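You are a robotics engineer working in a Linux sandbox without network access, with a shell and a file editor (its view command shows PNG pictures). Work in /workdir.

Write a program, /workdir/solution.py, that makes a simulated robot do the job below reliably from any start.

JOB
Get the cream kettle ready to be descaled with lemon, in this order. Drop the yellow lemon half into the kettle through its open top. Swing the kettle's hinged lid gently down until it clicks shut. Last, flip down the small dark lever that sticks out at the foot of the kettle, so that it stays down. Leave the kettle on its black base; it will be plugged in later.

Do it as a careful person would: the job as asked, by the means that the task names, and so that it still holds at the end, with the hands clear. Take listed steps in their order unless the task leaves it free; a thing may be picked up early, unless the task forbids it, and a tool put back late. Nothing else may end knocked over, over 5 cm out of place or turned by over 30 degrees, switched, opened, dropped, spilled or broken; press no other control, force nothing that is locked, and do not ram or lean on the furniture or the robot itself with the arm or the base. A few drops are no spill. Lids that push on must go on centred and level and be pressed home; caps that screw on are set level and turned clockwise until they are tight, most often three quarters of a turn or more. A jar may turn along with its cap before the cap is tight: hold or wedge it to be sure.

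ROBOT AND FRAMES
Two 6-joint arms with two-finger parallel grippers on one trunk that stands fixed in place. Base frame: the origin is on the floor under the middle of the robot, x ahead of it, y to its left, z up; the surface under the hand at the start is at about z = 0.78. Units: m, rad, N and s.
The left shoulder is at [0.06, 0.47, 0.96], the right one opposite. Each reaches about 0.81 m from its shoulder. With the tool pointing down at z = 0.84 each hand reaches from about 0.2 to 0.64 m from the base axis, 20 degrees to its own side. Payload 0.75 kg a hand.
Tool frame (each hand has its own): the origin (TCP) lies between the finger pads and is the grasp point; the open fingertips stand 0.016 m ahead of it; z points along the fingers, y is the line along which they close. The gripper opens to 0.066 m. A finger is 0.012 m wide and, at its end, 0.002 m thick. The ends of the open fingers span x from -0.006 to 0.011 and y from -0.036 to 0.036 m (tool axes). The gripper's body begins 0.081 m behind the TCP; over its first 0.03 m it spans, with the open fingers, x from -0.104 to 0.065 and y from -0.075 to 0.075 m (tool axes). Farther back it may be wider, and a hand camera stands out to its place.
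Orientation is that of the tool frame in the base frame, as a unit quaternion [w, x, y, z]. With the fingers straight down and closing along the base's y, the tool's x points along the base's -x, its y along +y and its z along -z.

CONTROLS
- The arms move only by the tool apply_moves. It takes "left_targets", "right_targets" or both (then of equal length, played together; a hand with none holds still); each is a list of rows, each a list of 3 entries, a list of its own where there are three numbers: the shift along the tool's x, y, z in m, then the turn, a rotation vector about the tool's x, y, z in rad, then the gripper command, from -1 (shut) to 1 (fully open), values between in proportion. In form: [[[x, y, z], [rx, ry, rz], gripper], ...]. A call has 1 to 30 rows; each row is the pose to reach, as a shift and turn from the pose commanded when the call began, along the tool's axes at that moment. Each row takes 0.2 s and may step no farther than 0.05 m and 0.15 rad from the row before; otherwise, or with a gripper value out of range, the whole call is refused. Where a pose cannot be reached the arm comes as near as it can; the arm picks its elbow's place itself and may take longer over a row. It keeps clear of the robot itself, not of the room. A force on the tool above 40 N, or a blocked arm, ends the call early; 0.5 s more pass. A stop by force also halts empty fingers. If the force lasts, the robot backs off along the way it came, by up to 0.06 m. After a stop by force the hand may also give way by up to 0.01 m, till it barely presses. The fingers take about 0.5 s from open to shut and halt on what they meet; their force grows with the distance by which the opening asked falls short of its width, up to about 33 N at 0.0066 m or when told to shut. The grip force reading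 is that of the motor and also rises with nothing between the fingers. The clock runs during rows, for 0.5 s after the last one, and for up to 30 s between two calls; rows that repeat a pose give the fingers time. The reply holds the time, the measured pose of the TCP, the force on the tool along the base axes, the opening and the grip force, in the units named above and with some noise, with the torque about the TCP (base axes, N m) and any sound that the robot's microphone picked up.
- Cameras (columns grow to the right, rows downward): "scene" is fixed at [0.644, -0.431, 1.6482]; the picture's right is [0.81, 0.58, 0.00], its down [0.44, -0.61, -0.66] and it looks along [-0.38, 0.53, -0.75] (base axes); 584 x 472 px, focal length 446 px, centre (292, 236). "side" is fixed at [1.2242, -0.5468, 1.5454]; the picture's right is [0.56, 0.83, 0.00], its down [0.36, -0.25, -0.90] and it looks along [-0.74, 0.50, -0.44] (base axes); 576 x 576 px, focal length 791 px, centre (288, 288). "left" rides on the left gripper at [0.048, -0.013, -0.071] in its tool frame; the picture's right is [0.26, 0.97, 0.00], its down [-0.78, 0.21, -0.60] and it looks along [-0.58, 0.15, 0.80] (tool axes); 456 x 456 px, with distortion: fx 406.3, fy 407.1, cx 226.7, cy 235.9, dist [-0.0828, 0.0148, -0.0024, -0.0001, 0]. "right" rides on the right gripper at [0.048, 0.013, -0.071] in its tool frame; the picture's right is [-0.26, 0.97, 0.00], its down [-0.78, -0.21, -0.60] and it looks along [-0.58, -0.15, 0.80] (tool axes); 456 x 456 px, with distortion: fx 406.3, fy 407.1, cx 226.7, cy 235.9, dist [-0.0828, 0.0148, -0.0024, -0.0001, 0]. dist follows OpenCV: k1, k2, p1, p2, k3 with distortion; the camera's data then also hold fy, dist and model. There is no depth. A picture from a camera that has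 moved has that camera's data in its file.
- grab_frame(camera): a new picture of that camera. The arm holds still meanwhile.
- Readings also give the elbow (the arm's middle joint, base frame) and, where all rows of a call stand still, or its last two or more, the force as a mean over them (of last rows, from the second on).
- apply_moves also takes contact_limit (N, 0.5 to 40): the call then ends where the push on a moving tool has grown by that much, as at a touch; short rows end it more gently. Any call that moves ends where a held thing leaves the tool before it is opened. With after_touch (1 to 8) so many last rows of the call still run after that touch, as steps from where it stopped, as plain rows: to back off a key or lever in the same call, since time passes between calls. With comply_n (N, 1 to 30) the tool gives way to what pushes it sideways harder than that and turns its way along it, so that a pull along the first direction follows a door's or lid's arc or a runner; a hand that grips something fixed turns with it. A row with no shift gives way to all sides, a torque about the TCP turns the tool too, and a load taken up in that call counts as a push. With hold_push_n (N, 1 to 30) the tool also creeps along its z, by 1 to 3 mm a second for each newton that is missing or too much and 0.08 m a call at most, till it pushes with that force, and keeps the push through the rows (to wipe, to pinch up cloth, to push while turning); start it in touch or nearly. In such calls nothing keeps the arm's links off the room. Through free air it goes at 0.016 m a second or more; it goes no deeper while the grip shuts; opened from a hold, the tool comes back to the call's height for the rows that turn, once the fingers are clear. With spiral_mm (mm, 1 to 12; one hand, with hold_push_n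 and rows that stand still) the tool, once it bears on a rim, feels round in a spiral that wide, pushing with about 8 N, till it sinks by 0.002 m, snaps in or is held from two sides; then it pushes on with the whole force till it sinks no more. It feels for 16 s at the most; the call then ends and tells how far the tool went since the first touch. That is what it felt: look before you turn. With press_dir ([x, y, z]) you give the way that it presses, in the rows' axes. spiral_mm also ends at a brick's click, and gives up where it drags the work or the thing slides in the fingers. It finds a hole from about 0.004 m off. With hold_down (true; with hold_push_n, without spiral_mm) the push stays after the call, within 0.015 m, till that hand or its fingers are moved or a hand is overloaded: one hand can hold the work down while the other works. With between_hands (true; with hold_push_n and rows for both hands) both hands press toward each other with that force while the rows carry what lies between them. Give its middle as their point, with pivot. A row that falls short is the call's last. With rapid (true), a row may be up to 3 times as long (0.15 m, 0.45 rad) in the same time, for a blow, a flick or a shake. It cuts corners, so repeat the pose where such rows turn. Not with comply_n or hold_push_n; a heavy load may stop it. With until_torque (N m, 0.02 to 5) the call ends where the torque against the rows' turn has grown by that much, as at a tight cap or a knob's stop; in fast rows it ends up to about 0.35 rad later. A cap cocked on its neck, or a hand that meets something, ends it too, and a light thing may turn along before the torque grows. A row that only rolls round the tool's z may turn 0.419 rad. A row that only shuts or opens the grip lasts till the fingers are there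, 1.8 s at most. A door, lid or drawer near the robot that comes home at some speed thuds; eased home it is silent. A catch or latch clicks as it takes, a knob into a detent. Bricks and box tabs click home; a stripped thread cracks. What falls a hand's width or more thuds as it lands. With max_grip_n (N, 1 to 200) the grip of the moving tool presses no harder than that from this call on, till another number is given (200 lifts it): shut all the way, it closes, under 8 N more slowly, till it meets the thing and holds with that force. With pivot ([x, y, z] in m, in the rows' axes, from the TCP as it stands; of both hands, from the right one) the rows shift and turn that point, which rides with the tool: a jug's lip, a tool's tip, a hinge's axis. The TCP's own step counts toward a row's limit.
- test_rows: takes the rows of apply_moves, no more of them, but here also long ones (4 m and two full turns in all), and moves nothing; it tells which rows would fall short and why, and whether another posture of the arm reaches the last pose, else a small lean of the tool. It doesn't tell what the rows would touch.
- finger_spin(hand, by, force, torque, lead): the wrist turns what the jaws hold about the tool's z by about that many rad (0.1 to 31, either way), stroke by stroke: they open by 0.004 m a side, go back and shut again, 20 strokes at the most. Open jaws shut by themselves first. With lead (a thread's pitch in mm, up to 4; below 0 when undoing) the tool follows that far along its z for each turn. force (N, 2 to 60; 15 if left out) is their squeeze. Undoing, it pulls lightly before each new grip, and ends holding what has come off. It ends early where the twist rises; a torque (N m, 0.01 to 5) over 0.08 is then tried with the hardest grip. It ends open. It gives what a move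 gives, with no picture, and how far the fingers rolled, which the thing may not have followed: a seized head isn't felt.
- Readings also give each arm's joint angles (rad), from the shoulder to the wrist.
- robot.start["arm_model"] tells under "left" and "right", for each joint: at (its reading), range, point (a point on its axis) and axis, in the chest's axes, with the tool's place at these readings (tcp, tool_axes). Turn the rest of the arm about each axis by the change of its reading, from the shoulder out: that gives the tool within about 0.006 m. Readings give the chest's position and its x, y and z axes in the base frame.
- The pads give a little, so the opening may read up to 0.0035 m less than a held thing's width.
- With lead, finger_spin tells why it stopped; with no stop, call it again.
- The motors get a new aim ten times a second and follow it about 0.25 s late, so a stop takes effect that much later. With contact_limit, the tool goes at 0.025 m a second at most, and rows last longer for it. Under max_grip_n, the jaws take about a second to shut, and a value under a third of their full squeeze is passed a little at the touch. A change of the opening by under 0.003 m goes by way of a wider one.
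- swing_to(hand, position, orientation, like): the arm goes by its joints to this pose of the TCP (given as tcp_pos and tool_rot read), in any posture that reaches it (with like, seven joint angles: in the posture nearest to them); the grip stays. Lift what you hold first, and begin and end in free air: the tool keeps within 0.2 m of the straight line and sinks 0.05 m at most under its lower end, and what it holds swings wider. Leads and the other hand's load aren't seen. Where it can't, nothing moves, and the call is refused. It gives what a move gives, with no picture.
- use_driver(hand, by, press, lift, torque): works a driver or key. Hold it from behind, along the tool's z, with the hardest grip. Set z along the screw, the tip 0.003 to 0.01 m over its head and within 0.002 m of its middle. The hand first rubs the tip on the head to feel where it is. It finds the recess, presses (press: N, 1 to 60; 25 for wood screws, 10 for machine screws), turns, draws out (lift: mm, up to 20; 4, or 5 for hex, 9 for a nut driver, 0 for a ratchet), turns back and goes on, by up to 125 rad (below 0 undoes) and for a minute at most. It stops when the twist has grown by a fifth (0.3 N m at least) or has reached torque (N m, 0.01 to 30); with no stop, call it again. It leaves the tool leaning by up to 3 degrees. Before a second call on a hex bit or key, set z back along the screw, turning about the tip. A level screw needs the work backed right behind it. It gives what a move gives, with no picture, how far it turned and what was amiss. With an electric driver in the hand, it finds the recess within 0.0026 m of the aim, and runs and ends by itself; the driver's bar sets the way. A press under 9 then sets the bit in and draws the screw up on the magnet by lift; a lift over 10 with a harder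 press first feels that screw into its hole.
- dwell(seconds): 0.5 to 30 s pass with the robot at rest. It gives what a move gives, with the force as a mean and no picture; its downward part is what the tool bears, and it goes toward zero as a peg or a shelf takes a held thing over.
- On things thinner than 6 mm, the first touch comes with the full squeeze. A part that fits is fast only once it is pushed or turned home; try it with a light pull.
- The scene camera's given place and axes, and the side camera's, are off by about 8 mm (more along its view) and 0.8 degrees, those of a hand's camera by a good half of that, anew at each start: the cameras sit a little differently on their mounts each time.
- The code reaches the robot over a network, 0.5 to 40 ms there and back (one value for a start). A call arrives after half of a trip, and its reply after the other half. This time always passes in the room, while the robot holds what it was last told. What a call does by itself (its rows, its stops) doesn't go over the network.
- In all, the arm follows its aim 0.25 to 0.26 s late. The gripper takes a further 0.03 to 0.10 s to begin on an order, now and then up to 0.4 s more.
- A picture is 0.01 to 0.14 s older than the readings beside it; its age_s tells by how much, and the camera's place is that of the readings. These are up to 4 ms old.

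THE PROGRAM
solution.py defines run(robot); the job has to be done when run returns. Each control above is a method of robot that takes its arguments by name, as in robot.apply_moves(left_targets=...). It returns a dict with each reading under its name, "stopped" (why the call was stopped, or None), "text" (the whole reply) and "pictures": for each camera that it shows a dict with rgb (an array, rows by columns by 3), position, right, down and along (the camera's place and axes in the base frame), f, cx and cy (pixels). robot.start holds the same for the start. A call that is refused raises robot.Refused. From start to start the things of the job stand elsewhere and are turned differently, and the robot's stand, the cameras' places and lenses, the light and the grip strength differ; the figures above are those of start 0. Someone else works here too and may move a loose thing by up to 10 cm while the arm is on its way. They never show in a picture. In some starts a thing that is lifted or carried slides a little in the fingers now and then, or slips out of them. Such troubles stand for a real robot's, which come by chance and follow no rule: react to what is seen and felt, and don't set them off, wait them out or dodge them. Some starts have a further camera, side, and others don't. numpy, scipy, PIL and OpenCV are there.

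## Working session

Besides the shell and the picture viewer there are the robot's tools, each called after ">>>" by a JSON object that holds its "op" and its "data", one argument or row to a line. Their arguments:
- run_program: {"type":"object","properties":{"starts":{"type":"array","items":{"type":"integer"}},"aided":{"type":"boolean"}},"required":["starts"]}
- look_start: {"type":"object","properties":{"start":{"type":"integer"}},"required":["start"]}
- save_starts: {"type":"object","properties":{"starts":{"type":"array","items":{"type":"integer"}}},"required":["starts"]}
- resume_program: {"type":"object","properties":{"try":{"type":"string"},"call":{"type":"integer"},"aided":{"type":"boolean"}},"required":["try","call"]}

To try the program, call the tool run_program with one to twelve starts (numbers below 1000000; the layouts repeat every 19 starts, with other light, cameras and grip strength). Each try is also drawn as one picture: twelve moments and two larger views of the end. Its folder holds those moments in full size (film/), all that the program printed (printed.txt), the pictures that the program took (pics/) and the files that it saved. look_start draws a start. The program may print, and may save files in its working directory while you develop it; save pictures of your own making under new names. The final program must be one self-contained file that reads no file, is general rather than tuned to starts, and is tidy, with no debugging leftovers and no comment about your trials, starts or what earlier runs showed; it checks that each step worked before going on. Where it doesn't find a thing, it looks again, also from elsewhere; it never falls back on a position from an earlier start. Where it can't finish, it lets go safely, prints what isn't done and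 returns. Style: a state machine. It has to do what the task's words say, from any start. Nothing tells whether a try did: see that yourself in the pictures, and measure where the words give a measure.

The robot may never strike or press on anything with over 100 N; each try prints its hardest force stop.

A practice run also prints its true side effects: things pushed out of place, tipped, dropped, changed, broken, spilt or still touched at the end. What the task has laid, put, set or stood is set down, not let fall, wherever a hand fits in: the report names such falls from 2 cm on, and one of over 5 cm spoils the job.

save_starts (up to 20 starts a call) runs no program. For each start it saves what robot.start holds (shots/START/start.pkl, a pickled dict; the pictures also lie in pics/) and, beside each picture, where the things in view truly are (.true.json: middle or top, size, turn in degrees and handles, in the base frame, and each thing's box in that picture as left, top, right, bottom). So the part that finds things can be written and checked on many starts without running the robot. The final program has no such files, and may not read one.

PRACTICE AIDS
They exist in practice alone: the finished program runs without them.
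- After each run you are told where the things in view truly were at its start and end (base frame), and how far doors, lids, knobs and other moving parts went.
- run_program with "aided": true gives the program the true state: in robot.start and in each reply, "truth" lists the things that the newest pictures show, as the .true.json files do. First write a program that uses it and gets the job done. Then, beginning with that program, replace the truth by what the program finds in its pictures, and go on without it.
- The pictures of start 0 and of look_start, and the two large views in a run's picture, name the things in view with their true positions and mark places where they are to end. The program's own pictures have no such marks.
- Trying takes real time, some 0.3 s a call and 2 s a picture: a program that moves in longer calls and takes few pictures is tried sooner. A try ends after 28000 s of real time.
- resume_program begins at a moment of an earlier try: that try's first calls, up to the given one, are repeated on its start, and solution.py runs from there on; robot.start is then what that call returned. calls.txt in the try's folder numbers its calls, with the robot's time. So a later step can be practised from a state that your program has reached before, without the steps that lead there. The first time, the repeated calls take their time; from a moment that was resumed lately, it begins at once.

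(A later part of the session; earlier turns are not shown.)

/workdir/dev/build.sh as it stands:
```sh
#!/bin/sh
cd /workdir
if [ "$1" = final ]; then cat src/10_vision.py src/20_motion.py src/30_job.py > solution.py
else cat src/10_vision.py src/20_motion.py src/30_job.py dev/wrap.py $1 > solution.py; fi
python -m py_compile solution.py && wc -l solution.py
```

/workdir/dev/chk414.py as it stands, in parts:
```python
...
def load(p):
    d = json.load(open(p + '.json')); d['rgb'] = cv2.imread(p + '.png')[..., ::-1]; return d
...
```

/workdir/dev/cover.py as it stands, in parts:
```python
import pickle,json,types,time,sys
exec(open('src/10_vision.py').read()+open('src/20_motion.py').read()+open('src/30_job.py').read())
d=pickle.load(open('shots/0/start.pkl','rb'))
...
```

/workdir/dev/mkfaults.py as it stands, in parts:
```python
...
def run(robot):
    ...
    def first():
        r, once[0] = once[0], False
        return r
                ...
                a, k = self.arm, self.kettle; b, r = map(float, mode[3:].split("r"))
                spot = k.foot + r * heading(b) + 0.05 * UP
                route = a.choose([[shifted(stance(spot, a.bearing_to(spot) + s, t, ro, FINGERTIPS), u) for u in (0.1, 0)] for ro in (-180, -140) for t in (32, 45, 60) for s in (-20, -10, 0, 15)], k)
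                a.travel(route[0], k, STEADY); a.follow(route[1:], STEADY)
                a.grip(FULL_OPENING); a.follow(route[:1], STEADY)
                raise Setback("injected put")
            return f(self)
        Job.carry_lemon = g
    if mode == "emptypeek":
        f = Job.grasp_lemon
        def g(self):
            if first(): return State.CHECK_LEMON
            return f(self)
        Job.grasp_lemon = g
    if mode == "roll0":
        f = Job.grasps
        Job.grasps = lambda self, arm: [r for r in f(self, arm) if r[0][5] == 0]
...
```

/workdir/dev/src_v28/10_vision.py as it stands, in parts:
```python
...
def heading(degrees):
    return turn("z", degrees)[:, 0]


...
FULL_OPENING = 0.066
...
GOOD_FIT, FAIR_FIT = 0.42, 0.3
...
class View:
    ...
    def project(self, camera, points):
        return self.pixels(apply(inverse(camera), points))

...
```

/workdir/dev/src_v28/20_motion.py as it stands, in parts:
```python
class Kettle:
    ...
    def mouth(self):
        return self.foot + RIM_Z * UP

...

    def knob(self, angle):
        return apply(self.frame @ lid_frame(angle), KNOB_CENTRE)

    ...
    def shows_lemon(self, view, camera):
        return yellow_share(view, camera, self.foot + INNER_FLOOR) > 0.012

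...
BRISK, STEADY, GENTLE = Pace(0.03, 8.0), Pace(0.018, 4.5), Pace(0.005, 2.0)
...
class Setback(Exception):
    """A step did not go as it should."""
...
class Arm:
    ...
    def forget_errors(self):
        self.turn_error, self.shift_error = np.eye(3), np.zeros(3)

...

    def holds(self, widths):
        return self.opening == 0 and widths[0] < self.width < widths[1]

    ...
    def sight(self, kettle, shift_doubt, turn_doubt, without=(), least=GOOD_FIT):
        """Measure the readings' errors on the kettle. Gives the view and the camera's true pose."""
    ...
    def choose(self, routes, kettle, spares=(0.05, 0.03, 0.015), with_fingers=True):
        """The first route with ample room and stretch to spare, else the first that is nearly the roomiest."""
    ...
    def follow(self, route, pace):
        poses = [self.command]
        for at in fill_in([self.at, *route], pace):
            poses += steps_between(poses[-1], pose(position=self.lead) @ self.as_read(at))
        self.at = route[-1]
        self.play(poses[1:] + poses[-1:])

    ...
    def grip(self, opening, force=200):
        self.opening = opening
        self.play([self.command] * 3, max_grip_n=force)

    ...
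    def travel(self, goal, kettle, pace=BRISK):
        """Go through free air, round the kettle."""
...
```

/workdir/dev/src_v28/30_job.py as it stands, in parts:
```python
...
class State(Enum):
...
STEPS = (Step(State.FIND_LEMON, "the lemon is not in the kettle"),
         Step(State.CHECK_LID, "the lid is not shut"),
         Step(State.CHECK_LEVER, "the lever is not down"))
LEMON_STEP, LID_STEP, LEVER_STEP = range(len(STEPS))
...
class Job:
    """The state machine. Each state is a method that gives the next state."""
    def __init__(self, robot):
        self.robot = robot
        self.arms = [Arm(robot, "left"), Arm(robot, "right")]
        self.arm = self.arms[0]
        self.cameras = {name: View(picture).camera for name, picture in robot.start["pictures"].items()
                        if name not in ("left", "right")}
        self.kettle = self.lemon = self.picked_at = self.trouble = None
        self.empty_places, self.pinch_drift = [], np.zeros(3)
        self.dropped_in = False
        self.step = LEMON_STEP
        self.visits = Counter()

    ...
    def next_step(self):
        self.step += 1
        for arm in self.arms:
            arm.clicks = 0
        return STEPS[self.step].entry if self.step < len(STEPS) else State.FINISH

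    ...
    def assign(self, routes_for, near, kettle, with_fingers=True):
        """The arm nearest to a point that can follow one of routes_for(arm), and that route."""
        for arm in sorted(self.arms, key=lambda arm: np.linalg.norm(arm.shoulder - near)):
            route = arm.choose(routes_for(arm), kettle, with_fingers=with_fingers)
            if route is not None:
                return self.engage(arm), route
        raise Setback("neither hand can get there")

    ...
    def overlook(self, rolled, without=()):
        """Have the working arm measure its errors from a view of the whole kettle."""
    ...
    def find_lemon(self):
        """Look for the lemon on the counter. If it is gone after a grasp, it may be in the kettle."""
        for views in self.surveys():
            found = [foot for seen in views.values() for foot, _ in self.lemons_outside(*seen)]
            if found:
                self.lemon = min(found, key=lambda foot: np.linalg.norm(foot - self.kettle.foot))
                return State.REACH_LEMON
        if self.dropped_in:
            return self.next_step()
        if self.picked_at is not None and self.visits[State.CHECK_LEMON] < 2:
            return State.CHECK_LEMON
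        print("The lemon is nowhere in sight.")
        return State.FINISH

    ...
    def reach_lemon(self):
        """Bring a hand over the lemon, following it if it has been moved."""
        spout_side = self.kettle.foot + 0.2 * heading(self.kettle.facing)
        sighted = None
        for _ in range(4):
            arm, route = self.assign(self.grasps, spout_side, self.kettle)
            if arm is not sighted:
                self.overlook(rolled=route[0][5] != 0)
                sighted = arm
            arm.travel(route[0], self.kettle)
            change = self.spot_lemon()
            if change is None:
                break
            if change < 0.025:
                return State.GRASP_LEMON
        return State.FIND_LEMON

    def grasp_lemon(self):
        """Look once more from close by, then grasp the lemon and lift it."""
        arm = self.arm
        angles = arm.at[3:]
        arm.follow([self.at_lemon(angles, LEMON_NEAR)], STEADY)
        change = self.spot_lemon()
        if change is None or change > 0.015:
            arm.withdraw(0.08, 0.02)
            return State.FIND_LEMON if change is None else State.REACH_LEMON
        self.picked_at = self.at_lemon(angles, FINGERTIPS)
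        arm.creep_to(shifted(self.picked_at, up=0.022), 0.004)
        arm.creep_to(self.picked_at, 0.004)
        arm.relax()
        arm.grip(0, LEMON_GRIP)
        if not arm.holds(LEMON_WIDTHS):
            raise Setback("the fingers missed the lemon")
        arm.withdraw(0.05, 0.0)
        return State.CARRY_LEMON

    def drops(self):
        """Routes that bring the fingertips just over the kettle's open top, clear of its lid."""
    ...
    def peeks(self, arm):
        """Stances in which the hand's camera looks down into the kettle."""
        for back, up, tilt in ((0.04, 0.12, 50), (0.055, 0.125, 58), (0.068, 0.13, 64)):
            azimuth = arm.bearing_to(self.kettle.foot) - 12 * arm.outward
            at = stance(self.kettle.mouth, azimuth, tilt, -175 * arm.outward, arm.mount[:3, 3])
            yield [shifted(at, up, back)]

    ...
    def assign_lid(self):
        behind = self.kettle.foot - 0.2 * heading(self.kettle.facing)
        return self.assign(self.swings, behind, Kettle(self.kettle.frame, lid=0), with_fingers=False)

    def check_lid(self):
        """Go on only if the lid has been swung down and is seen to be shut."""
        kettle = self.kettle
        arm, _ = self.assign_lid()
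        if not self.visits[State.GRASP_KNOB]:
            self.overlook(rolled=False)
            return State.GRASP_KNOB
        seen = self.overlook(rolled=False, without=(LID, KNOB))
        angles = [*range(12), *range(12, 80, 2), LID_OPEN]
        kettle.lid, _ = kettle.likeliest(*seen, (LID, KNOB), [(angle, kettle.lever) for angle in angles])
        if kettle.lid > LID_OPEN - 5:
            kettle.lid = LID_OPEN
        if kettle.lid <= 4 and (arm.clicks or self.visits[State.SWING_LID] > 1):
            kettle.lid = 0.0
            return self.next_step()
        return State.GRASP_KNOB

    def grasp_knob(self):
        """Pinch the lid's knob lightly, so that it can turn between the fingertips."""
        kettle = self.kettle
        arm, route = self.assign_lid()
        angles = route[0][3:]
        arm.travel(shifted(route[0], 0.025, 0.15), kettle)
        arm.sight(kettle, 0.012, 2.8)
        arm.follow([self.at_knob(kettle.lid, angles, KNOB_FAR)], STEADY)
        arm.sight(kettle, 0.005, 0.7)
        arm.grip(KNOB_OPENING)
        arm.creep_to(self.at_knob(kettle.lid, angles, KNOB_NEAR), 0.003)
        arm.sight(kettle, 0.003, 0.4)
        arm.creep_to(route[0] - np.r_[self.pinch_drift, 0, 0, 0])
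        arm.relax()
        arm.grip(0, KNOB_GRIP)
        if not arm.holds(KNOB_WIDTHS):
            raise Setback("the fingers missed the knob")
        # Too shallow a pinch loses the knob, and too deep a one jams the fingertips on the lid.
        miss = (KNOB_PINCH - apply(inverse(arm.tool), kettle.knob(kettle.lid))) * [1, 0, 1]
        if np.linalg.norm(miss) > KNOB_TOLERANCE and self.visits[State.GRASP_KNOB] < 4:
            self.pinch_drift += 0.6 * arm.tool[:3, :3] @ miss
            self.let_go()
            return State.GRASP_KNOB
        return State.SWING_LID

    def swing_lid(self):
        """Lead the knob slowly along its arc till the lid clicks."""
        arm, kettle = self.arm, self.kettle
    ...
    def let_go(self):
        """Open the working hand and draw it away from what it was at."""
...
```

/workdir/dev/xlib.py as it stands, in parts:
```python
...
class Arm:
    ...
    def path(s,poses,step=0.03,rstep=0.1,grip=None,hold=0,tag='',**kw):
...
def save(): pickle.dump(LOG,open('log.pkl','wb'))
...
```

```bash
cd /workdir && python - <<'E'
import re
p='src/30_job.py'; s=open(p).read()
def rep(a,b):
    global s
    assert s.count(a)==1,(a,s.count(a)); s=s.replace(a,b)
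rep('''        self.dropped_in = False
        self.step''','''        self.dropped_in, self.peeks_left = False, 0
        self.step''')
rep('''        if self.dropped_in:
            return self.next_step()
        if self.picked_at is not None and self.visits[State.CHECK_LEMON] < 2:
            return State.CHECK_LEMON
''','''        if self.peeks_left > 0:
            return State.CHECK_LEMON
        if self.dropped_in:
            return self.next_step()
''')
rep('''        spout_side = self.kettle.foot + 0.2 * heading(self.kettle.facing)
        sighted = None''','''        sighted = None''')
rep('self.assign(self.grasps, spout_side, self.kettle)','self.assign(self.grasps, self.kettle.ahead(0.2), self.kettle)')
rep('''            raise Setback("the fingers missed the lemon")
''','''            raise Setback("the fingers missed the lemon")
        self.peeks_left = 2
''')
rep('''        arm = self.arm
        route = arm.choose(self.peeks(arm), self.kettle)
        if route is not None:
            arm.travel(route[0], self.kettle, STEADY)
            if self.kettle.shows_lemon(*arm.sight(self.kettle, 0.008, 2, least=FAIR_FIT)):
                return self.next_step()
        return State.FIND_LEMON
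''','''        kettle = self.kettle
        self.peeks_left -= 1
        arm, route = self.assign(self.peeks, kettle.ahead(0.2), kettle)
        if not arm.is_over(kettle):
            self.overlook(rolled=True)
        arm.travel(route[0], kettle, STEADY)
        if kettle.shows_lemon(*arm.sight(kettle, 0.008, 2, least=FAIR_FIT)):
            return self.next_step()
        return State.FIND_LEMON
''')
rep('''        behind = self.kettle.foot - 0.2 * heading(self.kettle.facing)
        return self.assign(self.swings, behind, Kettle''','''        return self.assign(self.swings, self.kettle.ahead(-0.2), Kettle''')
rep('''        self.let_go()
        if isinstance(self.trouble, KettleLost) or self.kettle is None:
            self.arm.forget_errors()
            return State.FIND_KETTLE
        return STEPS[self.step].entry
''','''        may_be_inside = self.step == LEMON_STEP and self.arm.opening == 0 and self.arm.is_over(self.kettle)
        self.let_go()
        if isinstance(self.trouble, KettleLost) or self.kettle is None:
            self.arm.forget_errors()
            return State.FIND_KETTLE
        return State.CHECK_LEMON if may_be_inside else STEPS[self.step].entry
''')
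open(p,'w').write(s)
p='src/20_motion.py'; s=open(p).read()
rep('''    def knob(self, angle):
''','''    def ahead(self, distance):
        return self.foot + distance * heading(self.facing)

    def knob(self, angle):
''')
rep('''    def holds(self, widths):
''','''    def is_over(self, kettle):
        return self.at[2] > kettle.mouth[2] and np.linalg.norm((self.at[:3] - kettle.mouth)[:2]) < 0.15

    def holds(self, widths):
''')
open(p,'w').write(s)
p='dev/mkfaults.py'; s=open(p).read()
rep('''    if mode == "emptypeek":''','''    if mode == "farslip":
        # slip over the mouth, but take the long way: survey first
        f = Job.carry_lemon
        def g(self):
            if first():
                a = self.arm; route = a.choose(self.drops(), self.kettle)
                a.travel(route[0], self.kettle, STEADY); a.follow(route[1:], STEADY); a.grip(FULL_OPENING)
                raise Setback("injected drop")
            return f(self)
        Job.carry_lemon = g
    if mode == "emptypeek":''')
open(p,'w').write(s)
E
ls shots | tr '\n' ' '; grep -n "class Solid" -A25 src/10_vision.py | head -5; sed -n '/^class View/,$p' src/10_vision.py
```

```text
0 1 10 100 101 102 103 104 105 106 107 108 109 11 110 111 112 113 114 115 116 117 118 119 12 120 121 122 123 124 125 126 127 128 129 13 130 131 132 133 134 135 136 137 138 139 14 15 16 17 18 2 3 4 5 6 7 8 9 101:class Solid:
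102-    """A convex body."""
103-
104-    def __init__(self, vertices):
105-        self.vertices = np.array(vertices, float)
class View:
    """A picture without its lens distortion, ready for matching outlines.

    The methods take "camera" as the camera's pose in the frame of the points given.
    """

    def __init__(self, picture):
        self.focal = np.array([picture["f"], picture.get("fy") or picture["f"]], float)
        self.middle = np.array([picture["cx"], picture["cy"]], float)
        self.rgb = np.ascontiguousarray(picture["rgb"], np.uint8)
        if picture.get("dist") is not None:
            lens = np.vstack([np.c_[np.diag(self.focal), self.middle], UP])
            self.rgb = cv2.undistort(self.rgb, lens, np.array(picture["dist"], float))
        axes = np.array([picture["right"], picture["down"], picture["along"]], float).T
        self.camera = pose(Rotation.from_matrix(axes).as_matrix(), picture["position"])
        self.size = np.array(self.rgb.shape[1::-1])
        self.covered = np.zeros(self.rgb.shape[:2], np.uint8)
        shade = np.sqrt(cv2.GaussianBlur(self.rgb.astype(np.float32).mean(axis=2), (0, 0), 1.0) + 8)
        self.grad_x = cv2.Sobel(shade, cv2.CV_32F, 1, 0) / 8
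        self.grad_y = cv2.Sobel(shade, cv2.CV_32F, 0, 1) / 8

    def pixels(self, local):
        return local[..., :2] / np.maximum(local[..., 2:], 1e-3) * self.focal + self.middle

    def project(self, camera, points):
        return self.pixels(apply(inverse(camera), points))

    def ray(self, camera, pixel):
        return camera[:3, :3] @ unit(np.r_[(np.array(pixel) - self.middle) / self.focal, 1])

    def cover(self, camera, bodies):
        """Leave out what these convex bodies hide."""
        for corners in bodies:
            hull = cv2.convexHull(self.project(camera, corners).astype(np.int32))
            cv2.fillConvexPoly(self.covered, hull, 255)
        self.covered = cv2.dilate(self.covered, np.ones((9, 9), np.uint8))

    def shows(self, pixels):
        inside = ((pixels > 3) & (pixels < self.size - 4)).all(axis=-1)
        return inside & (sample(self.covered, np.clip(pixels, 0, self.size)[None])[0] == 0)

    def trace(self, camera, edges):
        """The pixels of an outline, and its outward normals there."""
        points = edges[:, :3]
        pixels = self.project(camera, points)
        tangents = unit(self.project(camera, points + 1e-4 * edges[:, 3:6]) - pixels)
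        normals = tangents[:, ::-1] * [1, -1]
        outward = self.project(camera, points + 1e-4 * edges[:, 6:9]) - pixels
        return pixels, np.where((outward * normals).sum(axis=1, keepdims=True) < 0, -normals, normals)

    def match(self, pixels, normals, contrast, reach):
        """For each sample: how far off the likeliest edge lies (px), and how likely it is."""
        offsets = np.arange(-np.ceil(2.5 * reach) - 1, np.ceil(2.5 * reach) + 1.1, 0.5)
        probes = pixels[:, None] + offsets[:, None] * normals[:, None]
        strength = edge_strength(sample(self.grad_x, probes), sample(self.grad_y, probes),
                                 normals[:, None], contrast[:, None])
        before, here, after = strength[:, :-2], strength[:, 1:-1], strength[:, 2:]
        peaks = offsets[1:-1] + np.clip(0.25 * (before - after)
                                        / np.minimum(before - 2 * here + after, -1e-9), -0.25, 0.25)
        likely = here * (here >= before) * (here > after) * np.exp(-0.5 * (peaks / reach) ** 2)
        best = np.arange(len(pixels)), likely.argmax(axis=1)
        return peaks[best], likely[best]

    def support(self, camera, edges, least=40):
        """How well the visible part of an outline lies on edges, from 0 to 1."""
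        pixels, normals = self.trace(camera, edges)
        seen = self.shows(pixels)
        if not seen.any():
            return 0.0
        likely = self.match(pixels[seen], normals[seen], edges[seen, 9], 1.5)[1]
        return likely.sum() / max(seen.sum(), least)

    def edge_maps(self, slack):
        """Edge strength within slack pixels: a map for each direction, then for each pair."""
        disc = cv2.getStructuringElement(cv2.MORPH_ELLIPSE, (2 * slack + 1,) * 2)
        maps = []
        for angle in np.arange(DIRECTIONS) * 2 * np.pi / DIRECTIONS:
            normal = np.array([np.cos(angle), np.sin(angle)], np.float32)
            strength = edge_strength(self.grad_x, self.grad_y, normal, 1) * (self.covered == 0)
            maps.append(cv2.GaussianBlur(cv2.dilate(strength, disc), (0, 0), slack * 0.7))
        half = DIRECTIONS // 2
        maps = np.array(maps + [np.maximum(a, b) for a, b in zip(maps[:half], maps[half:])])
        maps -= 0.8 * maps.mean(axis=(1, 2), keepdims=True)
        maps[:, [0, -1], :] = maps[:, :, [0, -1]] = maps[:, self.covered > 0] = 0
        return maps

    def rate(self, maps, camera, edges, twists, about):
        """A rough score for the outline under each of many nudges of the camera."""
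        normals = self.trace(camera, edges)[1]
        index = np.rint(np.arctan2(normals[:, 1], normals[:, 0]) / (2 * np.pi) * DIRECTIONS).astype(int)
        index = np.where(edges[:, 9] == 0, DIRECTIONS + index % (DIRECTIONS // 2), index % DIRECTIONS)
        scores = []
        for batch in np.array_split(twists, 1 + len(twists) // 2000):
            turns = Rotation.from_rotvec(batch[:, 3:]).as_matrix()
            moved = (edges[:, :3] - about - batch[:, None, :3]) @ turns + about
            pixels = np.clip(self.project(camera, moved) + 0.5, 0, self.size - 1).astype(int)
            scores.append(maps[index, pixels[..., 1], pixels[..., 0]].mean(axis=1))
        return np.concatenate(scores)

    def refine(self, camera, outline, about, doubt, twist):
        """Improve a nudge of the camera till the outline lies on the picture's edges."""
        twist = twist.copy()
        for reach in (4, 3, 2, 1.5):
            edges = outline((nudge(twist, about) @ camera)[:3, 3])
            for _ in range(3):
                moved = nudge(twist, about) @ camera
                pixels, normals = self.trace(moved, edges)
                seen = self.shows(pixels)
                if seen.sum() < 20:
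                    return Fit(moved, 0.0)
                pixels, normals, points = pixels[seen], normals[seen], edges[seen, :3]
                offsets, likely = self.match(pixels, normals, edges[seen, 9], reach)
                slopes = np.array([
                    ((self.project(nudge(twist + step, about) @ camera, points) - pixels)
                     * normals).sum(axis=1) / 1e-5 for step in 1e-5 * np.eye(6)])
                weighted = slopes * 0.2 * likely / (1 + (offsets / (0.6 * reach)) ** 2)
                twist += np.linalg.solve(weighted @ slopes.T + np.diag(doubt ** -2.0),
                                         weighted @ offsets - twist / doubt ** 2)
        moved = nudge(twist, about) @ camera
        strain = 0.002 * np.sum((twist / doubt) ** 2)
        return Fit(moved, self.support(moved, outline(moved[:3, 3])) - strain)

    def align(self, camera, outline, about, shift_doubt, turn_doubt):
        """The camera pose near the given one at which outline(eye) fits best."""
        doubt = np.repeat([shift_doubt, np.radians(turn_doubt)], 3)
        edges = outline(camera[:3, 3])
        edges = edges[(np.abs(self.project(camera, edges[:, :3]) - self.middle) < 0.65 * self.size).all(axis=1)]
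        if len(edges) < 40:
            return Fit(camera, 0.0)
        edges = edges[::max(1, len(edges) // 130)]
        random = np.random.default_rng(0)
        twists = np.zeros((1, 6))
        for slack, count, scatter, keep in ((6, 20000, 1.1, 60), (4, 120, 0.25, 40), (2, 120, 0.1, 200)):
            twists = np.vstack([twists, np.repeat(twists, count, axis=0)
                                + scatter * doubt * random.standard_normal((count * len(twists), 6))])
            scores = self.rate(self.edge_maps(slack), camera, edges, twists, about)
            twists = twists[np.argsort(0.001 * ((twists / doubt) ** 2).sum(axis=1) - scores)[:keep]]
        starts = [np.zeros(6)]
        for twist in twists:
            if len(starts) < 5 and all(np.linalg.norm((twist - other) / doubt) > 0.6 for other in starts):
                starts.append(twist)
        return max((self.refine(camera, outline, about, doubt, twist) for twist in starts),
                   key=lambda fit: fit.quality)

    def yellow_blobs(self):
        """Patches of yellow peel, alone and with their glare, and pale cut faces. Largest first."""
        red, green, blue = cv2.split(cv2.GaussianBlur(self.rgb, (0, 0), 0.8).astype(np.float32))
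        light = np.minimum(red, green)
        tint = (light - blue - 8) / (red + 1) * (green > 0.68 * red) * (green < 1.15 * red)
        peel = tint > 0.42
        peel_or_pale = peel | (light > 215) | (light > 160) & (tint > 0.06)
        blobs = []
        for mask in (peel, peel_or_pale):
            for contour in contours(mask):
                centre, area = centre_and_area(contour)
                blob = Blob(centre, area, 2 * cv2.minEnclosingCircle(contour)[1], self.shows(contour).all())
                inside = cv2.fillPoly(np.zeros_like(self.covered), [contour.astype(np.int32)], 1)
                border = cv2.dilate(inside, np.ones((9, 9), np.uint8)) - inside
                mean_tint, fullness = cv2.mean(tint, inside)[0], area / blob.width ** 2
                convex = cv2.contourArea(contour) > 0.85 * area
                is_peel = fullness > 0.25 and (mask is peel or convex and mean_tint > 0.35)
                is_face = (fullness > 0.55 and convex and blob.whole and mean_tint > 0.06
                           and cv2.mean(light, border)[0] < 0.7 * cv2.mean(light, inside)[0])
                if is_peel or is_face:
                    blobs.append(blob)
        return sorted(blobs, key=lambda blob: -blob.area)


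def contours(mask):
    mask = cv2.morphologyEx(mask.astype(np.uint8), cv2.MORPH_OPEN, np.ones((3, 3), np.uint8))
    return [contour[:, 0].astype(np.float32)
            for contour in cv2.findContours(mask, cv2.RETR_EXTERNAL, cv2.CHAIN_APPROX_NONE)[0]
            if cv2.contourArea(contour) > 20]


def centre_and_area(pixels):
    moments = cv2.moments(cv2.convexHull(pixels.astype(np.float32)))
    return np.array([moments["m10"], moments["m01"]]) / max(moments["m00"], 1e-9), moments["m00"]


def search_kettle(view, camera, lid, lever):
    """The kettle's pose anywhere in the work area, and how well it fits."""
    def outline(eye):
        return kettle_outline(eye, lid, lever)

    def rate_around(maps, place, yaw, shifts, parts):
        local = inverse(pose(turn("z", yaw), place)) @ camera
        edges = outline(local[:3, 3])
        twists = np.c_[-shifts @ turn("z", yaw), np.zeros_like(shifts)]
        return view.rate(maps, local, edges[np.isin(edges[:, 10], parts)], twists, np.zeros(3))

    def grid(half, count):
        steps = np.linspace(-half, half, count)
        return np.array(list(itertools.product(steps, steps, [0.0])))

    distance = np.linalg.norm(camera[:3, 3] - [np.mean(WORK_AREA[0]), 0, COUNTER_Z])
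    maps = view.edge_maps(int(np.clip(0.005 * view.focal[0] / distance + 0.5, 2, 6)))
    places, scores = [], []
    for x, y in itertools.product(*(np.arange(low + 0.05, high, 0.1) for low, high in WORK_AREA)):
        cell = np.array([x, y, COUNTER_Z])
        if view.shows(view.project(camera, cell + np.outer([0.05, 0.2], UP))).any():
            places += list(cell + grid(0.046, 13))
            scores += list(rate_around(maps, cell, bearing(camera[:3, 3] - cell), grid(0.046, 13),
                                       (WALL, FOOT, RIM)))
    peaks = []
    for index in np.argsort(scores)[::-1]:
        if all(np.linalg.norm(places[index] - peak) > 0.03 for peak in peaks):
            peaks.append(places[index])
        if len(peaks) == 6:
            break
    guesses = []
    for place, yaw in itertools.product(peaks, range(0, 360, 12)):
        scores = rate_around(maps, place, yaw, grid(0.018, 7), range(BASE))
        guesses.append((scores.max(), pose(turn("z", yaw), place + grid(0.018, 7)[scores.argmax()])))
    guesses.sort(key=lambda guess: -guess[0])
    doubt = np.r_[0.02, 0.02, 0.01, np.radians([0.8, 0.8, 10])]
    fits = [view.refine(inverse(guess) @ camera, outline, np.zeros(3), doubt, np.zeros(6))
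            for _, guess in guesses[:4]]
    if not fits:
        return None, 0.0
    best = max(fits, key=lambda fit: fit.quality)
    found = camera @ inverse(best.camera)
    return pose(turn("z", bearing(found[:3, 0])), [*found[:2, 3], COUNTER_Z]), best.quality


def find_lemons(view, camera):
    """Yellow things of the lemon's size on the counter, likeliest first: (foot's middle, blob)."""
    found = []
    for blob in view.yellow_blobs():
        ray = view.ray(camera, blob.centre)
        if ray[2] > -0.1:
            continue
        distance = (COUNTER_Z + 0.4 * LEMON_HEIGHT - camera[2, 3]) / ray[2]
        foot = np.r_[(camera[:3, 3] + distance * ray)[:2], COUNTER_Z]
        size = blob.width / view.focal[0] * distance * (ray @ camera[:3, 2]) ** 1.5 / (2 * LEMON_RADIUS)
        if (0.55 < size < 1.45 and all(low < value < high for value, (low, high) in zip(foot, WORK_AREA))
                and all(np.linalg.norm(foot - other) > LEMON_RADIUS for _, other, _ in found)):
            found.append((abs(size - 1), foot, blob))
    return [(foot, blob) for _, foot, blob in sorted(found, key=lambda item: item[0])]


def fit_lemon(view, camera, foot, blob):
    """Where a lemon half, cut face down, must stand to fill this blob."""
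    eye = camera[:3, 3]
    for _ in range(8):
        centre, area = centre_and_area(view.project(camera, foot + LEMON_DOME))
        ray = unit(foot - eye) + view.ray(camera, blob.centre) - view.ray(camera, centre)
        foot = eye + unit(ray) * np.linalg.norm(foot - eye) * np.sqrt(area / blob.area)
    return foot


def yellow_share(view, camera, border):
    """How much of the area within a border is yellower than the rest of it, however dim."""
    area = np.zeros_like(view.covered)
    cv2.fillConvexPoly(area, view.project(camera, border).astype(np.int32), 1)
    area = (area > 0) & (view.covered == 0)
    if not area.any():
        return 0.0
    red, green, blue = cv2.split(cv2.GaussianBlur(view.rgb.astype(np.float32), (0, 0), 2))
    tint = ((np.minimum(red, green) - blue) / (red + 6))[area]
    return np.mean(tint > np.median(tint) + 0.2)
```

```bash
cd /workdir && python dev/mkfaults.py 116=late1.0 117=late0.8 118=late0.65 119=late0.5 120=farslip 121=farslip 122=emptypeek 123=late0.35 && dev/build.sh dev/x_faults.py
```

```text
1466 solution.py
```

>>> {"op": "run_program", "data": {
  "starts": [435,116,117,118,119,120,121,122,123],
  "aided": true
}}

```text
start 435: the program ran to its end; ended at 186 s after 115 calls; force stops 0; side effects: none; picture: runs/031_start435/film.png
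truly, at the start (base frame, m): lemon half middle [0.355, 0.241, 0.797], turned -48.0 degrees; kettle middle [0.42, -0.081, 0.894], turned -90.0 degrees; kettle lid middle [0.421, -0.103, 1.052], turned to 81.8 degrees (shut 0.0, open 82.0); kettle switch middle [0.323, -0.106, 0.818], turned to 0.0 degrees (shut 0.0, open 14.0); kettle base cord middle [0.401, -0.251, 0.789]; kettle base plug middle [0.388, -0.38, 0.801], turned -90.0 degrees; kettle base middle [0.42, -0.05, 0.791], turned -90.0 degrees
truly, at the end (base frame, m): lemon half middle [0.426, -0.058, 0.827], turned -84.0 degrees; kettle middle [0.419, -0.08, 0.894], turned -95.0 degrees; kettle lid middle [0.422, -0.052, 0.995], turned to -0.0 degrees (shut 0.0, open 82.0); kettle switch middle [0.322, -0.095, 0.809], turned to 14.0 degrees (shut 0.0, open 14.0); kettle base plug middle [0.388, -0.38, 0.801], turned -90.0 degrees; kettle base cord middle [0.401, -0.251, 0.789]; ice cube middle [0.566, -0.302, 0.792], turned 147.0 degrees; ice cube middle [0.553, -0.267, 0.792], turned 148.0 degrees
truly, parts that move: kettle lid turns from 0 (shut) to 82 (open) degrees: 81.8 at the start, -0 to 81.8 on the way, -0 at the end; kettle switch turns from 0 (shut) to 14 (open) degrees: 0 at the start, 0 to 14 on the way, 14 at the end
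MODE none CARRY_LEMON: the left arm stopped: stopped in row 1 (left hand): the held thing left the tool; the commanded pose is now the measured one
maxF 23.3 find_kettle find_lemon reach_lemon grasp_lemon carry_lemon recover find_lemon reach_lemon grasp_lemon carry_lemon drop_lemon check_lemon [LID] [LEVER]

start 116: the program ran to its end; ended at 171 s after 99 calls; force stops 0; side effects: none; picture: runs/031_start116/film.png
truly, at the start (base frame, m): lemon half middle [0.466, 0.121, 0.797], turned 78.0 degrees; kettle middle [0.52, -0.082, 0.894], turned -90.0 degrees; kettle lid middle [0.521, -0.103, 1.052], turned to 81.8 degrees (shut 0.0, open 82.0); kettle switch middle [0.423, -0.106, 0.818], turned to 0.0 degrees (shut 0.0, open 14.0)
truly, at the end (base frame, m): lemon half middle [0.505, -0.093, 0.827], turned 72.0 degrees; kettle middle [0.52, -0.08, 0.894], turned -91.0 degrees; kettle lid middle [0.521, -0.052, 0.995], turned to -0.0 degrees (shut 0.0, open 82.0); kettle switch middle [0.424, -0.103, 0.809], turned to 14.0 degrees (shut 0.0, open 14.0); kettle base plug middle [0.488, -0.38, 0.801], turned -90.0 degrees; kettle base cord middle [0.501, -0.251, 0.789]
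truly, parts that move: kettle lid turns from 0 (shut) to 82 (open) degrees: 81.8 at the start, -0 to 82 on the way, -0 at the end; kettle switch turns from 0 (shut) to 14 (open) degrees: 0 at the start, 0 to 14 on the way, 14 at the end; right table drawer slides from 0 (shut) to 320 (open) mm: 0 at the start, 0 to 0 on the way, 0 at the end
MODE late1.0 CARRY_LEMON: injected drop
maxF 21.9 find_kettle find_lemon reach_lemon grasp_lemon recover check_lemon [LID] [LEVER]

start 117: the program ran to its end; ended at 175 s after 102 calls; force stops 0; side effects: none; picture: runs/031_start117/film.png
truly, at the start (base frame, m): lemon half middle [0.416, 0.099, 0.797], turned 156.0 degrees; kettle middle [0.47, -0.081, 0.894], turned -90.0 degrees; kettle lid middle [0.471, -0.103, 1.052], turned to 81.8 degrees (shut 0.0, open 82.0); kettle switch middle [0.373, -0.106, 0.818], turned to 0.0 degrees (shut 0.0, open 14.0); kettle base cord middle [0.451, -0.251, 0.789]; kettle base plug middle [0.438, -0.38, 0.801], turned -90.0 degrees; kettle base middle [0.47, -0.05, 0.791], turned -90.0 degrees
truly, at the end (base frame, m): lemon half middle [0.48, -0.069, 0.826], turned -117.0 degrees; kettle middle [0.469, -0.077, 0.894], turned -92.0 degrees; kettle lid middle [0.47, -0.049, 0.995], turned to -0.0 degrees (shut 0.0, open 82.0); kettle switch middle [0.373, -0.098, 0.809], turned to 14.0 degrees (shut 0.0, open 14.0); kettle base plug middle [0.438, -0.38, 0.801], turned -90.0 degrees; kettle base cord middle [0.451, -0.251, 0.789]
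truly, parts that move: kettle lid turns from 0 (shut) to 82 (open) degrees: 81.8 at the start, -0 to 82 on the way, -0 at the end; kettle switch turns from 0 (shut) to 14 (open) degrees: 0 at the start, 0 to 14 on the way, 14 at the end; right table drawer slides from 0 (shut) to 320 (open) mm: 0 at the start, 0 to 0 on the way, 0 at the end
MODE late0.8 CARRY_LEMON: injected drop
maxF 22.4 find_kettle find_lemon reach_lemon grasp_lemon recover check_lemon [LID] [LEVER]

start 118: the program ran to its end; ended at 214 s after 130 calls; force stops 0; side effects: none; picture: runs/031_start118/film.png
truly, at the start (base frame, m): lemon half middle [0.501, 0.202, 0.797], turned -87.0 degrees; kettle middle [0.52, -0.082, 0.894], turned -90.0 degrees; kettle lid middle [0.521, -0.103, 1.052], turned to 81.8 degrees (shut 0.0, open 82.0); kettle switch middle [0.423, -0.106, 0.818], turned to 0.0 degrees (shut 0.0, open 14.0)
truly, at the end (base frame, m): lemon half middle [0.552, -0.066, 0.826], turned -114.0 degrees; kettle middle [0.519, -0.08, 0.894], turned -91.0 degrees; kettle lid middle [0.52, -0.052, 0.995], turned to -0.0 degrees (shut 0.0, open 82.0); kettle switch middle [0.423, -0.101, 0.809], turned to 14.0 degrees (shut 0.0, open 14.0); kettle base plug middle [0.488, -0.38, 0.801], turned -90.0 degrees
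truly, parts that move: kettle lid turns from 0 (shut) to 82 (open) degrees: 81.8 at the start, -0 to 81.8 on the way, -0 at the end; kettle switch turns from 0 (shut) to 14 (open) degrees: 0 at the start, 0 to 14 on the way, 14 at the end; right table drawer slides from 0 (shut) to 320 (open) mm: 0 at the start, 0 to 0 on the way, 0 at the end
MODE late0.65 CARRY_LEMON: injected drop
maxF 30.7 find_kettle find_lemon reach_lemon grasp_lemon recover check_lemon find_lemon reach_lemon grasp_lemon carry_lemon drop_lemon check_lemon [LID] [LEVER]

start 119: the program ran to its end; ended at 275 s after 173 calls; force stops 0; side effects: none; picture: runs/031_start119/film.png
truly, at the start (base frame, m): lemon half middle [0.494, 0.145, 0.797], turned -164.0 degrees; kettle middle [0.52, -0.032, 0.894], turned -90.0 degrees; kettle lid middle [0.521, -0.053, 1.052], turned to 81.8 degrees (shut 0.0, open 82.0); kettle switch middle [0.423, -0.056, 0.818], turned to 0.0 degrees (shut 0.0, open 14.0)
truly, at the end (base frame, m): lemon half middle [0.525, 0.0, 0.826], turned 0.0 degrees; kettle middle [0.518, -0.028, 0.894], turned -92.0 degrees; kettle lid middle [0.52, 0.0, 0.995], turned to -0.0 degrees (shut 0.0, open 82.0); kettle switch middle [0.422, -0.047, 0.809], turned to 14.0 degrees (shut 0.0, open 14.0); kettle base plug middle [0.488, -0.33, 0.801], turned -90.0 degrees
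truly, parts that move: kettle lid turns from 0 (shut) to 82 (open) degrees: 81.8 at the start, -0 to 81.8 on the way, -0 at the end; kettle switch turns from 0 (shut) to 14 (open) degrees: 0 at the start, 0 to 14 on the way, 14 at the end; right table drawer slides from 0 (shut) to 320 (open) mm: 0 at the start, 0 to 0 on the way, 0 at the end
MODE late0.5 GRASP_LEMON: the left arm stopped: stopped in row 4 (left hand): the held thing left the tool; the commanded pose is now the measured one
CARRY_LEMON: injected drop
maxF 28.8 find_kettle find_lemon reach_lemon grasp_lemon recover find_lemon reach_lemon grasp_lemon recover check_lemon find_lemon reach_lemon grasp_lemon carry_lemon drop_lemon check_lemon find_lemon check_lemon [LID] [LEVER]

start 120: the program ran to its end; ended at 199 s after 121 calls; force stops 0; side effects: none; picture: runs/031_start120/film.png
truly, at the start (base frame, m): lemon half middle [0.397, 0.236, 0.797], turned -108.0 degrees; kettle middle [0.42, -0.082, 0.894], turned -90.0 degrees; kettle lid middle [0.421, -0.103, 1.052], turned to 81.8 degrees (shut 0.0, open 82.0); kettle switch middle [0.323, -0.106, 0.818], turned to 0.0 degrees (shut 0.0, open 14.0); kettle base middle [0.42, -0.05, 0.791], turned -90.0 degrees; kettle base cord middle [0.401, -0.251, 0.789]
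truly, at the end (base frame, m): lemon half middle [0.437, -0.07, 0.827], turned -120.0 degrees; kettle middle [0.418, -0.076, 0.894], turned -94.0 degrees; kettle lid middle [0.42, -0.048, 0.995], turned to -0.0 degrees (shut 0.0, open 82.0); kettle switch middle [0.321, -0.093, 0.809], turned to 14.0 degrees (shut 0.0, open 14.0); kettle base plug middle [0.388, -0.38, 0.801], turned -90.0 degrees; kettle base cord middle [0.401, -0.251, 0.789]
truly, parts that move: kettle lid turns from 0 (shut) to 82 (open) degrees: 81.8 at the start, -0 to 81.8 on the way, -0 at the end; kettle switch turns from 0 (shut) to 14 (open) degrees: 0 at the start, 0 to 14 on the way, 14 at the end; right table drawer slides from 0 (shut) to 320 (open) mm: 0 at the start, 0 to 0 on the way, 0 at the end
MODE farslip CARRY_LEMON: injected drop
maxF 23.7 find_kettle find_lemon reach_lemon grasp_lemon recover find_lemon check_lemon [LID] [LEVER]

start 121: the program ran to its end; ended at 203 s after 125 calls; force stops 0; side effects: none; picture: runs/031_start121/film.png
truly, at the start (base frame, m): lemon half middle [0.526, 0.193, 0.797], turned -11.0 degrees; kettle middle [0.52, -0.082, 0.894], turned -90.0 degrees; kettle lid middle [0.521, -0.103, 1.052], turned to 81.8 degrees (shut 0.0, open 82.0); kettle switch middle [0.423, -0.106, 0.818], turned to 0.0 degrees (shut 0.0, open 14.0)
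truly, at the end (base frame, m): lemon half middle [0.545, -0.089, 0.827], turned -25.0 degrees; kettle middle [0.519, -0.079, 0.894], turned -91.0 degrees; kettle lid middle [0.52, -0.051, 0.995], turned to -0.0 degrees (shut 0.0, open 82.0); kettle switch middle [0.423, -0.101, 0.809], turned to 14.0 degrees (shut 0.0, open 14.0); kettle base plug middle [0.488, -0.38, 0.801], turned -90.0 degrees; kettle base cord middle [0.501, -0.251, 0.789]
truly, parts that move: kettle lid turns from 0 (shut) to 82 (open) degrees: 81.8 at the start, -0 to 81.8 on the way, -0 at the end; kettle switch turns from 0 (shut) to 14 (open) degrees: 0 at the start, 0 to 14 on the way, 14 at the end; right table drawer slides from 0 (shut) to 320 (open) mm: 0 at the start, 0 to 0 on the way, 0 at the end
MODE farslip CARRY_LEMON: injected drop
maxF 24.1 find_kettle find_lemon reach_lemon grasp_lemon recover find_lemon check_lemon [LID] [LEVER]

start 122: the program ran to its end; ended at 209 s after 125 calls; force stops 0; side effects: none; picture: runs/031_start122/film.png
truly, at the start (base frame, m): lemon half middle [0.437, 0.156, 0.797], turned 130.0 degrees; kettle middle [0.52, -0.131, 0.894], turned -90.0 degrees; kettle lid middle [0.521, -0.153, 1.052], turned to 81.8 degrees (shut 0.0, open 82.0); kettle switch middle [0.423, -0.156, 0.818], turned to 0.0 degrees (shut 0.0, open 14.0); ribbed glass middle [0.45, 0.77, 1.388], turned -90.0 degrees; ribbed glass middle [0.55, 0.77, 1.388], turned -90.0 degrees
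truly, at the end (base frame, m): lemon half middle [0.554, -0.13, 0.827], turned 126.0 degrees; kettle middle [0.518, -0.129, 0.894], turned -91.0 degrees; kettle lid middle [0.519, -0.101, 0.995], turned to -0.0 degrees (shut 0.0, open 82.0); kettle switch middle [0.422, -0.152, 0.809], turned to 14.0 degrees (shut 0.0, open 14.0); kettle base plug middle [0.488, -0.43, 0.801], turned -90.0 degrees; kettle base cord middle [0.501, -0.301, 0.789]; ribbed glass middle [0.45, 0.77, 1.388], turned -90.0 degrees
truly, parts that move: kettle lid turns from 0 (shut) to 82 (open) degrees: 81.8 at the start, -0 to 81.9 on the way, -0 at the end; kettle switch turns from 0 (shut) to 14 (open) degrees: 0 at the start, 0 to 14 on the way, 14 at the end; left table drawer slides from 0 (shut) to 320 (open) mm: 0 at the start, 0 to 0 on the way, 0 at the end; right table drawer slides from 0 (shut) to 320 (open) mm: 0 at the start, 0 to 0 on the way, 0 at the end
MODE emptypeek maxF 27.8 find_kettle find_lemon reach_lemon check_lemon find_lemon reach_lemon grasp_lemon carry_lemon drop_lemon check_lemon check_lid grasp_knob grasp_knob swing_lid check_lid [LEVER]

start 123: the program ran to its end; ended at 218 s after 131 calls; force stops 0; side effects: none; picture: runs/031_start123/film.png
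truly, at the start (base frame, m): lemon half middle [0.451, 0.089, 0.797], turned 53.0 degrees; kettle middle [0.47, -0.081, 0.894], turned -90.0 degrees; kettle lid middle [0.471, -0.103, 1.052], turned to 81.8 degrees (shut 0.0, open 82.0); kettle switch middle [0.373, -0.106, 0.818], turned to 0.0 degrees (shut 0.0, open 14.0); ribbed glass middle [0.4, 0.82, 1.388], turned -90.0 degrees; kettle base cord middle [0.451, -0.251, 0.789]; kettle base plug middle [0.438, -0.38, 0.801], turned -90.0 degrees; kettle base middle [0.47, -0.05, 0.791], turned -90.0 degrees
truly, at the end (base frame, m): lemon half middle [0.494, -0.073, 0.827], turned 84.0 degrees; kettle middle [0.468, -0.079, 0.894], turned -92.0 degrees; kettle lid middle [0.47, -0.051, 0.995], turned to -0.0 degrees (shut 0.0, open 82.0); kettle switch middle [0.372, -0.1, 0.809], turned to 14.0 degrees (shut 0.0, open 14.0); kettle base plug middle [0.438, -0.38, 0.801], turned -90.0 degrees; kettle base cord middle [0.451, -0.251, 0.789]
truly, parts that move: kettle lid turns from 0 (shut) to 82 (open) degrees: 81.8 at the start, 0 to 82 on the way, -0 at the end; kettle switch turns from 0 (shut) to 14 (open) degrees: 0 at the start, 0 to 14 on the way, 14 at the end; right table drawer slides from 0 (shut) to 320 (open) mm: 0 at the start, 0 to 0 on the way, 0 at the end; left table drawer slides from 0 (shut) to 320 (open) mm: 0 at the start, 0 to 0 on the way, 0 at the end
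MODE late0.35 CARRY_LEMON: injected drop
maxF 24.4 find_kettle find_lemon reach_lemon grasp_lemon recover check_lemon find_lemon reach_lemon grasp_lemon carry_lemon drop_lemon check_lemon [LID] [LEVER]
```

```bash
cd /workdir && for d in runs/031_*; do echo $d $(grep "yellow share" $d/log.txt | awk '{print $3}' | tr '\n' ' '); done; grep -n -A14 "== check_lemon" runs/031_start119/log.txt | cut -c1-200 | grep -E "==|fit|yellow|left'" ; python - <<'E'
import glob,re
vals=[]
for f in sorted(glob.glob('/workdir/runs/*/log.txt')):
    t=open(f).read()
    for m in re.finditer(r'yellow share ([0-9.]+)',t): vals.append((float(m.group(1)),f.split('/')[-2]))
vals.sort(); print(len(vals)); print(vals[:30])
E
grep -n "INNER_FLOOR" src/*.py
```

```text
runs/031_start116 0.053
runs/031_start117 0.101
runs/031_start118 0.0 0.11
runs/031_start119 0.0 0.01 0.048
runs/031_start120 0.064
runs/031_start121 0.052
runs/031_start122 0.0 0.056
runs/031_start123 0.0 0.062
runs/031_start435 0.069
72:== check_lemon
74- 55 ['left'] half=[0.427, 0.336, 0.796]/145 kettle=[0.52, -0.032, 0.894]/0 lid=[0.52, -0.074, 1.072]/81.8 switch=[0.423, -0.056, 0.818]/0.0
75-    fit08 q=0.45 shift=[-1.6  0.5 -0.9] turn=[ 0.1 -0.6  0.1]
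76-    yellow share 0.0
77-== find_lemon
80-== reach_lemon
82- 59 ['left'] half=[0.427, 0.336, 0.796]/145 kettle=[0.52, -0.032, 0.894]/0 lid=[0.52, -0.074, 1.072]/81.8 switch=[0.423, -0.056, 0.818]/0.0
83-    fit09 q=0.69 shift=[ 2.  -1.3  0.8] turn=[-0.1  0.8 -0.2]
85- 61 ['left'] half=[0.427, 0.336, 0.796]/145 kettle=[0.52, -0.032, 0.894]/0 lid=[0.52, -0.074, 1.072]/81.8 switch=[0.423, -0.056, 0.818]/0.0
86-    lemon ray [0.4328 0.3443 0.78  ] fit [0.4328 0.3443 0.798 ] area 8238
106:== check_lemon
108- 78 ['left'] half=[0.526, -0.002, 0.826]/145 kettle=[0.52, -0.032, 0.894]/0 lid=[0.52, -0.074, 1.072]/81.8 switch=[0.423, -0.056, 0.818]/0.0
109-    fit12 q=0.59 shift=[-1.9  1.5 -1.1] turn=[ 0.4 -0.1  0.4]
110-    yellow share 0.01
111-== find_lemon
118- 85 ['left'] half=[0.526, -0.002, 0.826]/145 kettle=[0.52, -0.032, 0.894]/0 lid=[0.52, -0.074, 1.072]/81.8 switch=[0.423, -0.056, 0.818]/0.0
120- 87 ['left'] half=[0.526, -0.002, 0.826]/145 kettle=[0.52, -0.032, 0.894]/0 lid=[0.52, -0.074, 1.072]/81.8 switch=[0.423, -0.056, 0.818]/0.0
134:== check_lemon
137-103 ['left'] kettle=[0.52, -0.032, 0.894]/0 lid=[0.52, -0.074, 1.072]/81.8 switch=[0.423, -0.056, 0.818]/0.0
138-    fit13 q=0.70 shift=[ 2.7 -1.4  2.1] turn=[-0.7 -0.  -0.3]
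140-105 ['left'] half=[0.526, -0.002, 0.826]/145 kettle=[0.52, -0.032, 0.894]/0 lid=[0.52, -0.074, 1.072]/81.8 switch=[0.423, -0.056, 0.818]/0.0
141-    fit14 q=0.50 shift=[-0.3  1.3 -1.7] turn=[0.7 1.1 0.5]
142-    yellow share 0.048
143-== check_lid
113
[(0.0, '018_start107'), (0.0, '018_start111'), (0.0, '031_start118'), (0.0, '031_start119'), (0.0, '031_start122'), (0.0, '031_start123'), (0.01, '031_start119'), (0.039, '012_start211'), (0.041, '015_start211'), (0.042, '017_start222'), (0.045, '017_start223'), (0.046, '014_start216'), (0.048, '011_start2'), (0.048, '012_start205'), (0.048, '019_start216'), (0.048, '031_start119'), (0.049, '014_start204'), (0.049, '015_start216'), (0.05, '010_start8'), (0.05, '016_start220'), (0.05, '017_start228'), (0.05, '026_start216'), (0.051, '017_start230'), (0.051, '019_start204'), (0.052, '010_start4'), (0.052, '031_start121'), (0.053, '015_start217'), (0.053, '018_start102'), (0.053, '031_start116'), (0.054, '012_start201')]
src/10_vision.py:167:INNER_FLOOR = lathe([(0.056, 0.058)])
src/20_motion.py:50:        return yellow_share(view, camera, self.foot + INNER_FLOOR) > 0.012
```

```bash
cd /workdir && ls runs/031_start119/pics | grep left.png | tr '\n' ' '; python - <<'E'
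from PIL import Image, ImageDraw
import pickle, numpy as np, cv2, sys
sys.path.insert(0,'dev')
src=open('src/10_vision.py').read()+open('src/20_motion.py').read()
g={}; exec(src,g)
def tiles(run,ns):
    rec=pickle.load(open(f'runs/{run}/fits.pkl','rb')); out=[]
    for r in rec:
        if r['n'] in ns:
            v=g['View'].__new__(g['View']); v.focal,v.middle,v.rgb,v.covered=r['focal'],r['middle'],r['rgb'],r['covered']
            px=v.project(r['fit'][0],g['INNER_FLOOR'])
            im=r['rgb'].copy(); im=(255*(im/255.)**0.6).astype(np.uint8)
            cv2.polylines(im,[px.astype(np.int32)],True,(255,0,0),1)
            out.append(im)
    return out
t=tiles('031_start119',(8,12,14))
Image.fromarray(np.hstack(t)).save('dev/m119.png')
E
```

```text
000_left.png 008_left.png 010_left.png 012_left.png 014_left.png 017_left.png 020_left.png 022_left.png 040_left.png 043_left.png 045_left.png 066_left.png 070_left.png 073_left.png 075_left.png 089_left.png 093_left.png 100_left.png 102_left.png 104_left.png 107_left.png 120_left.png 123_left.png 
```

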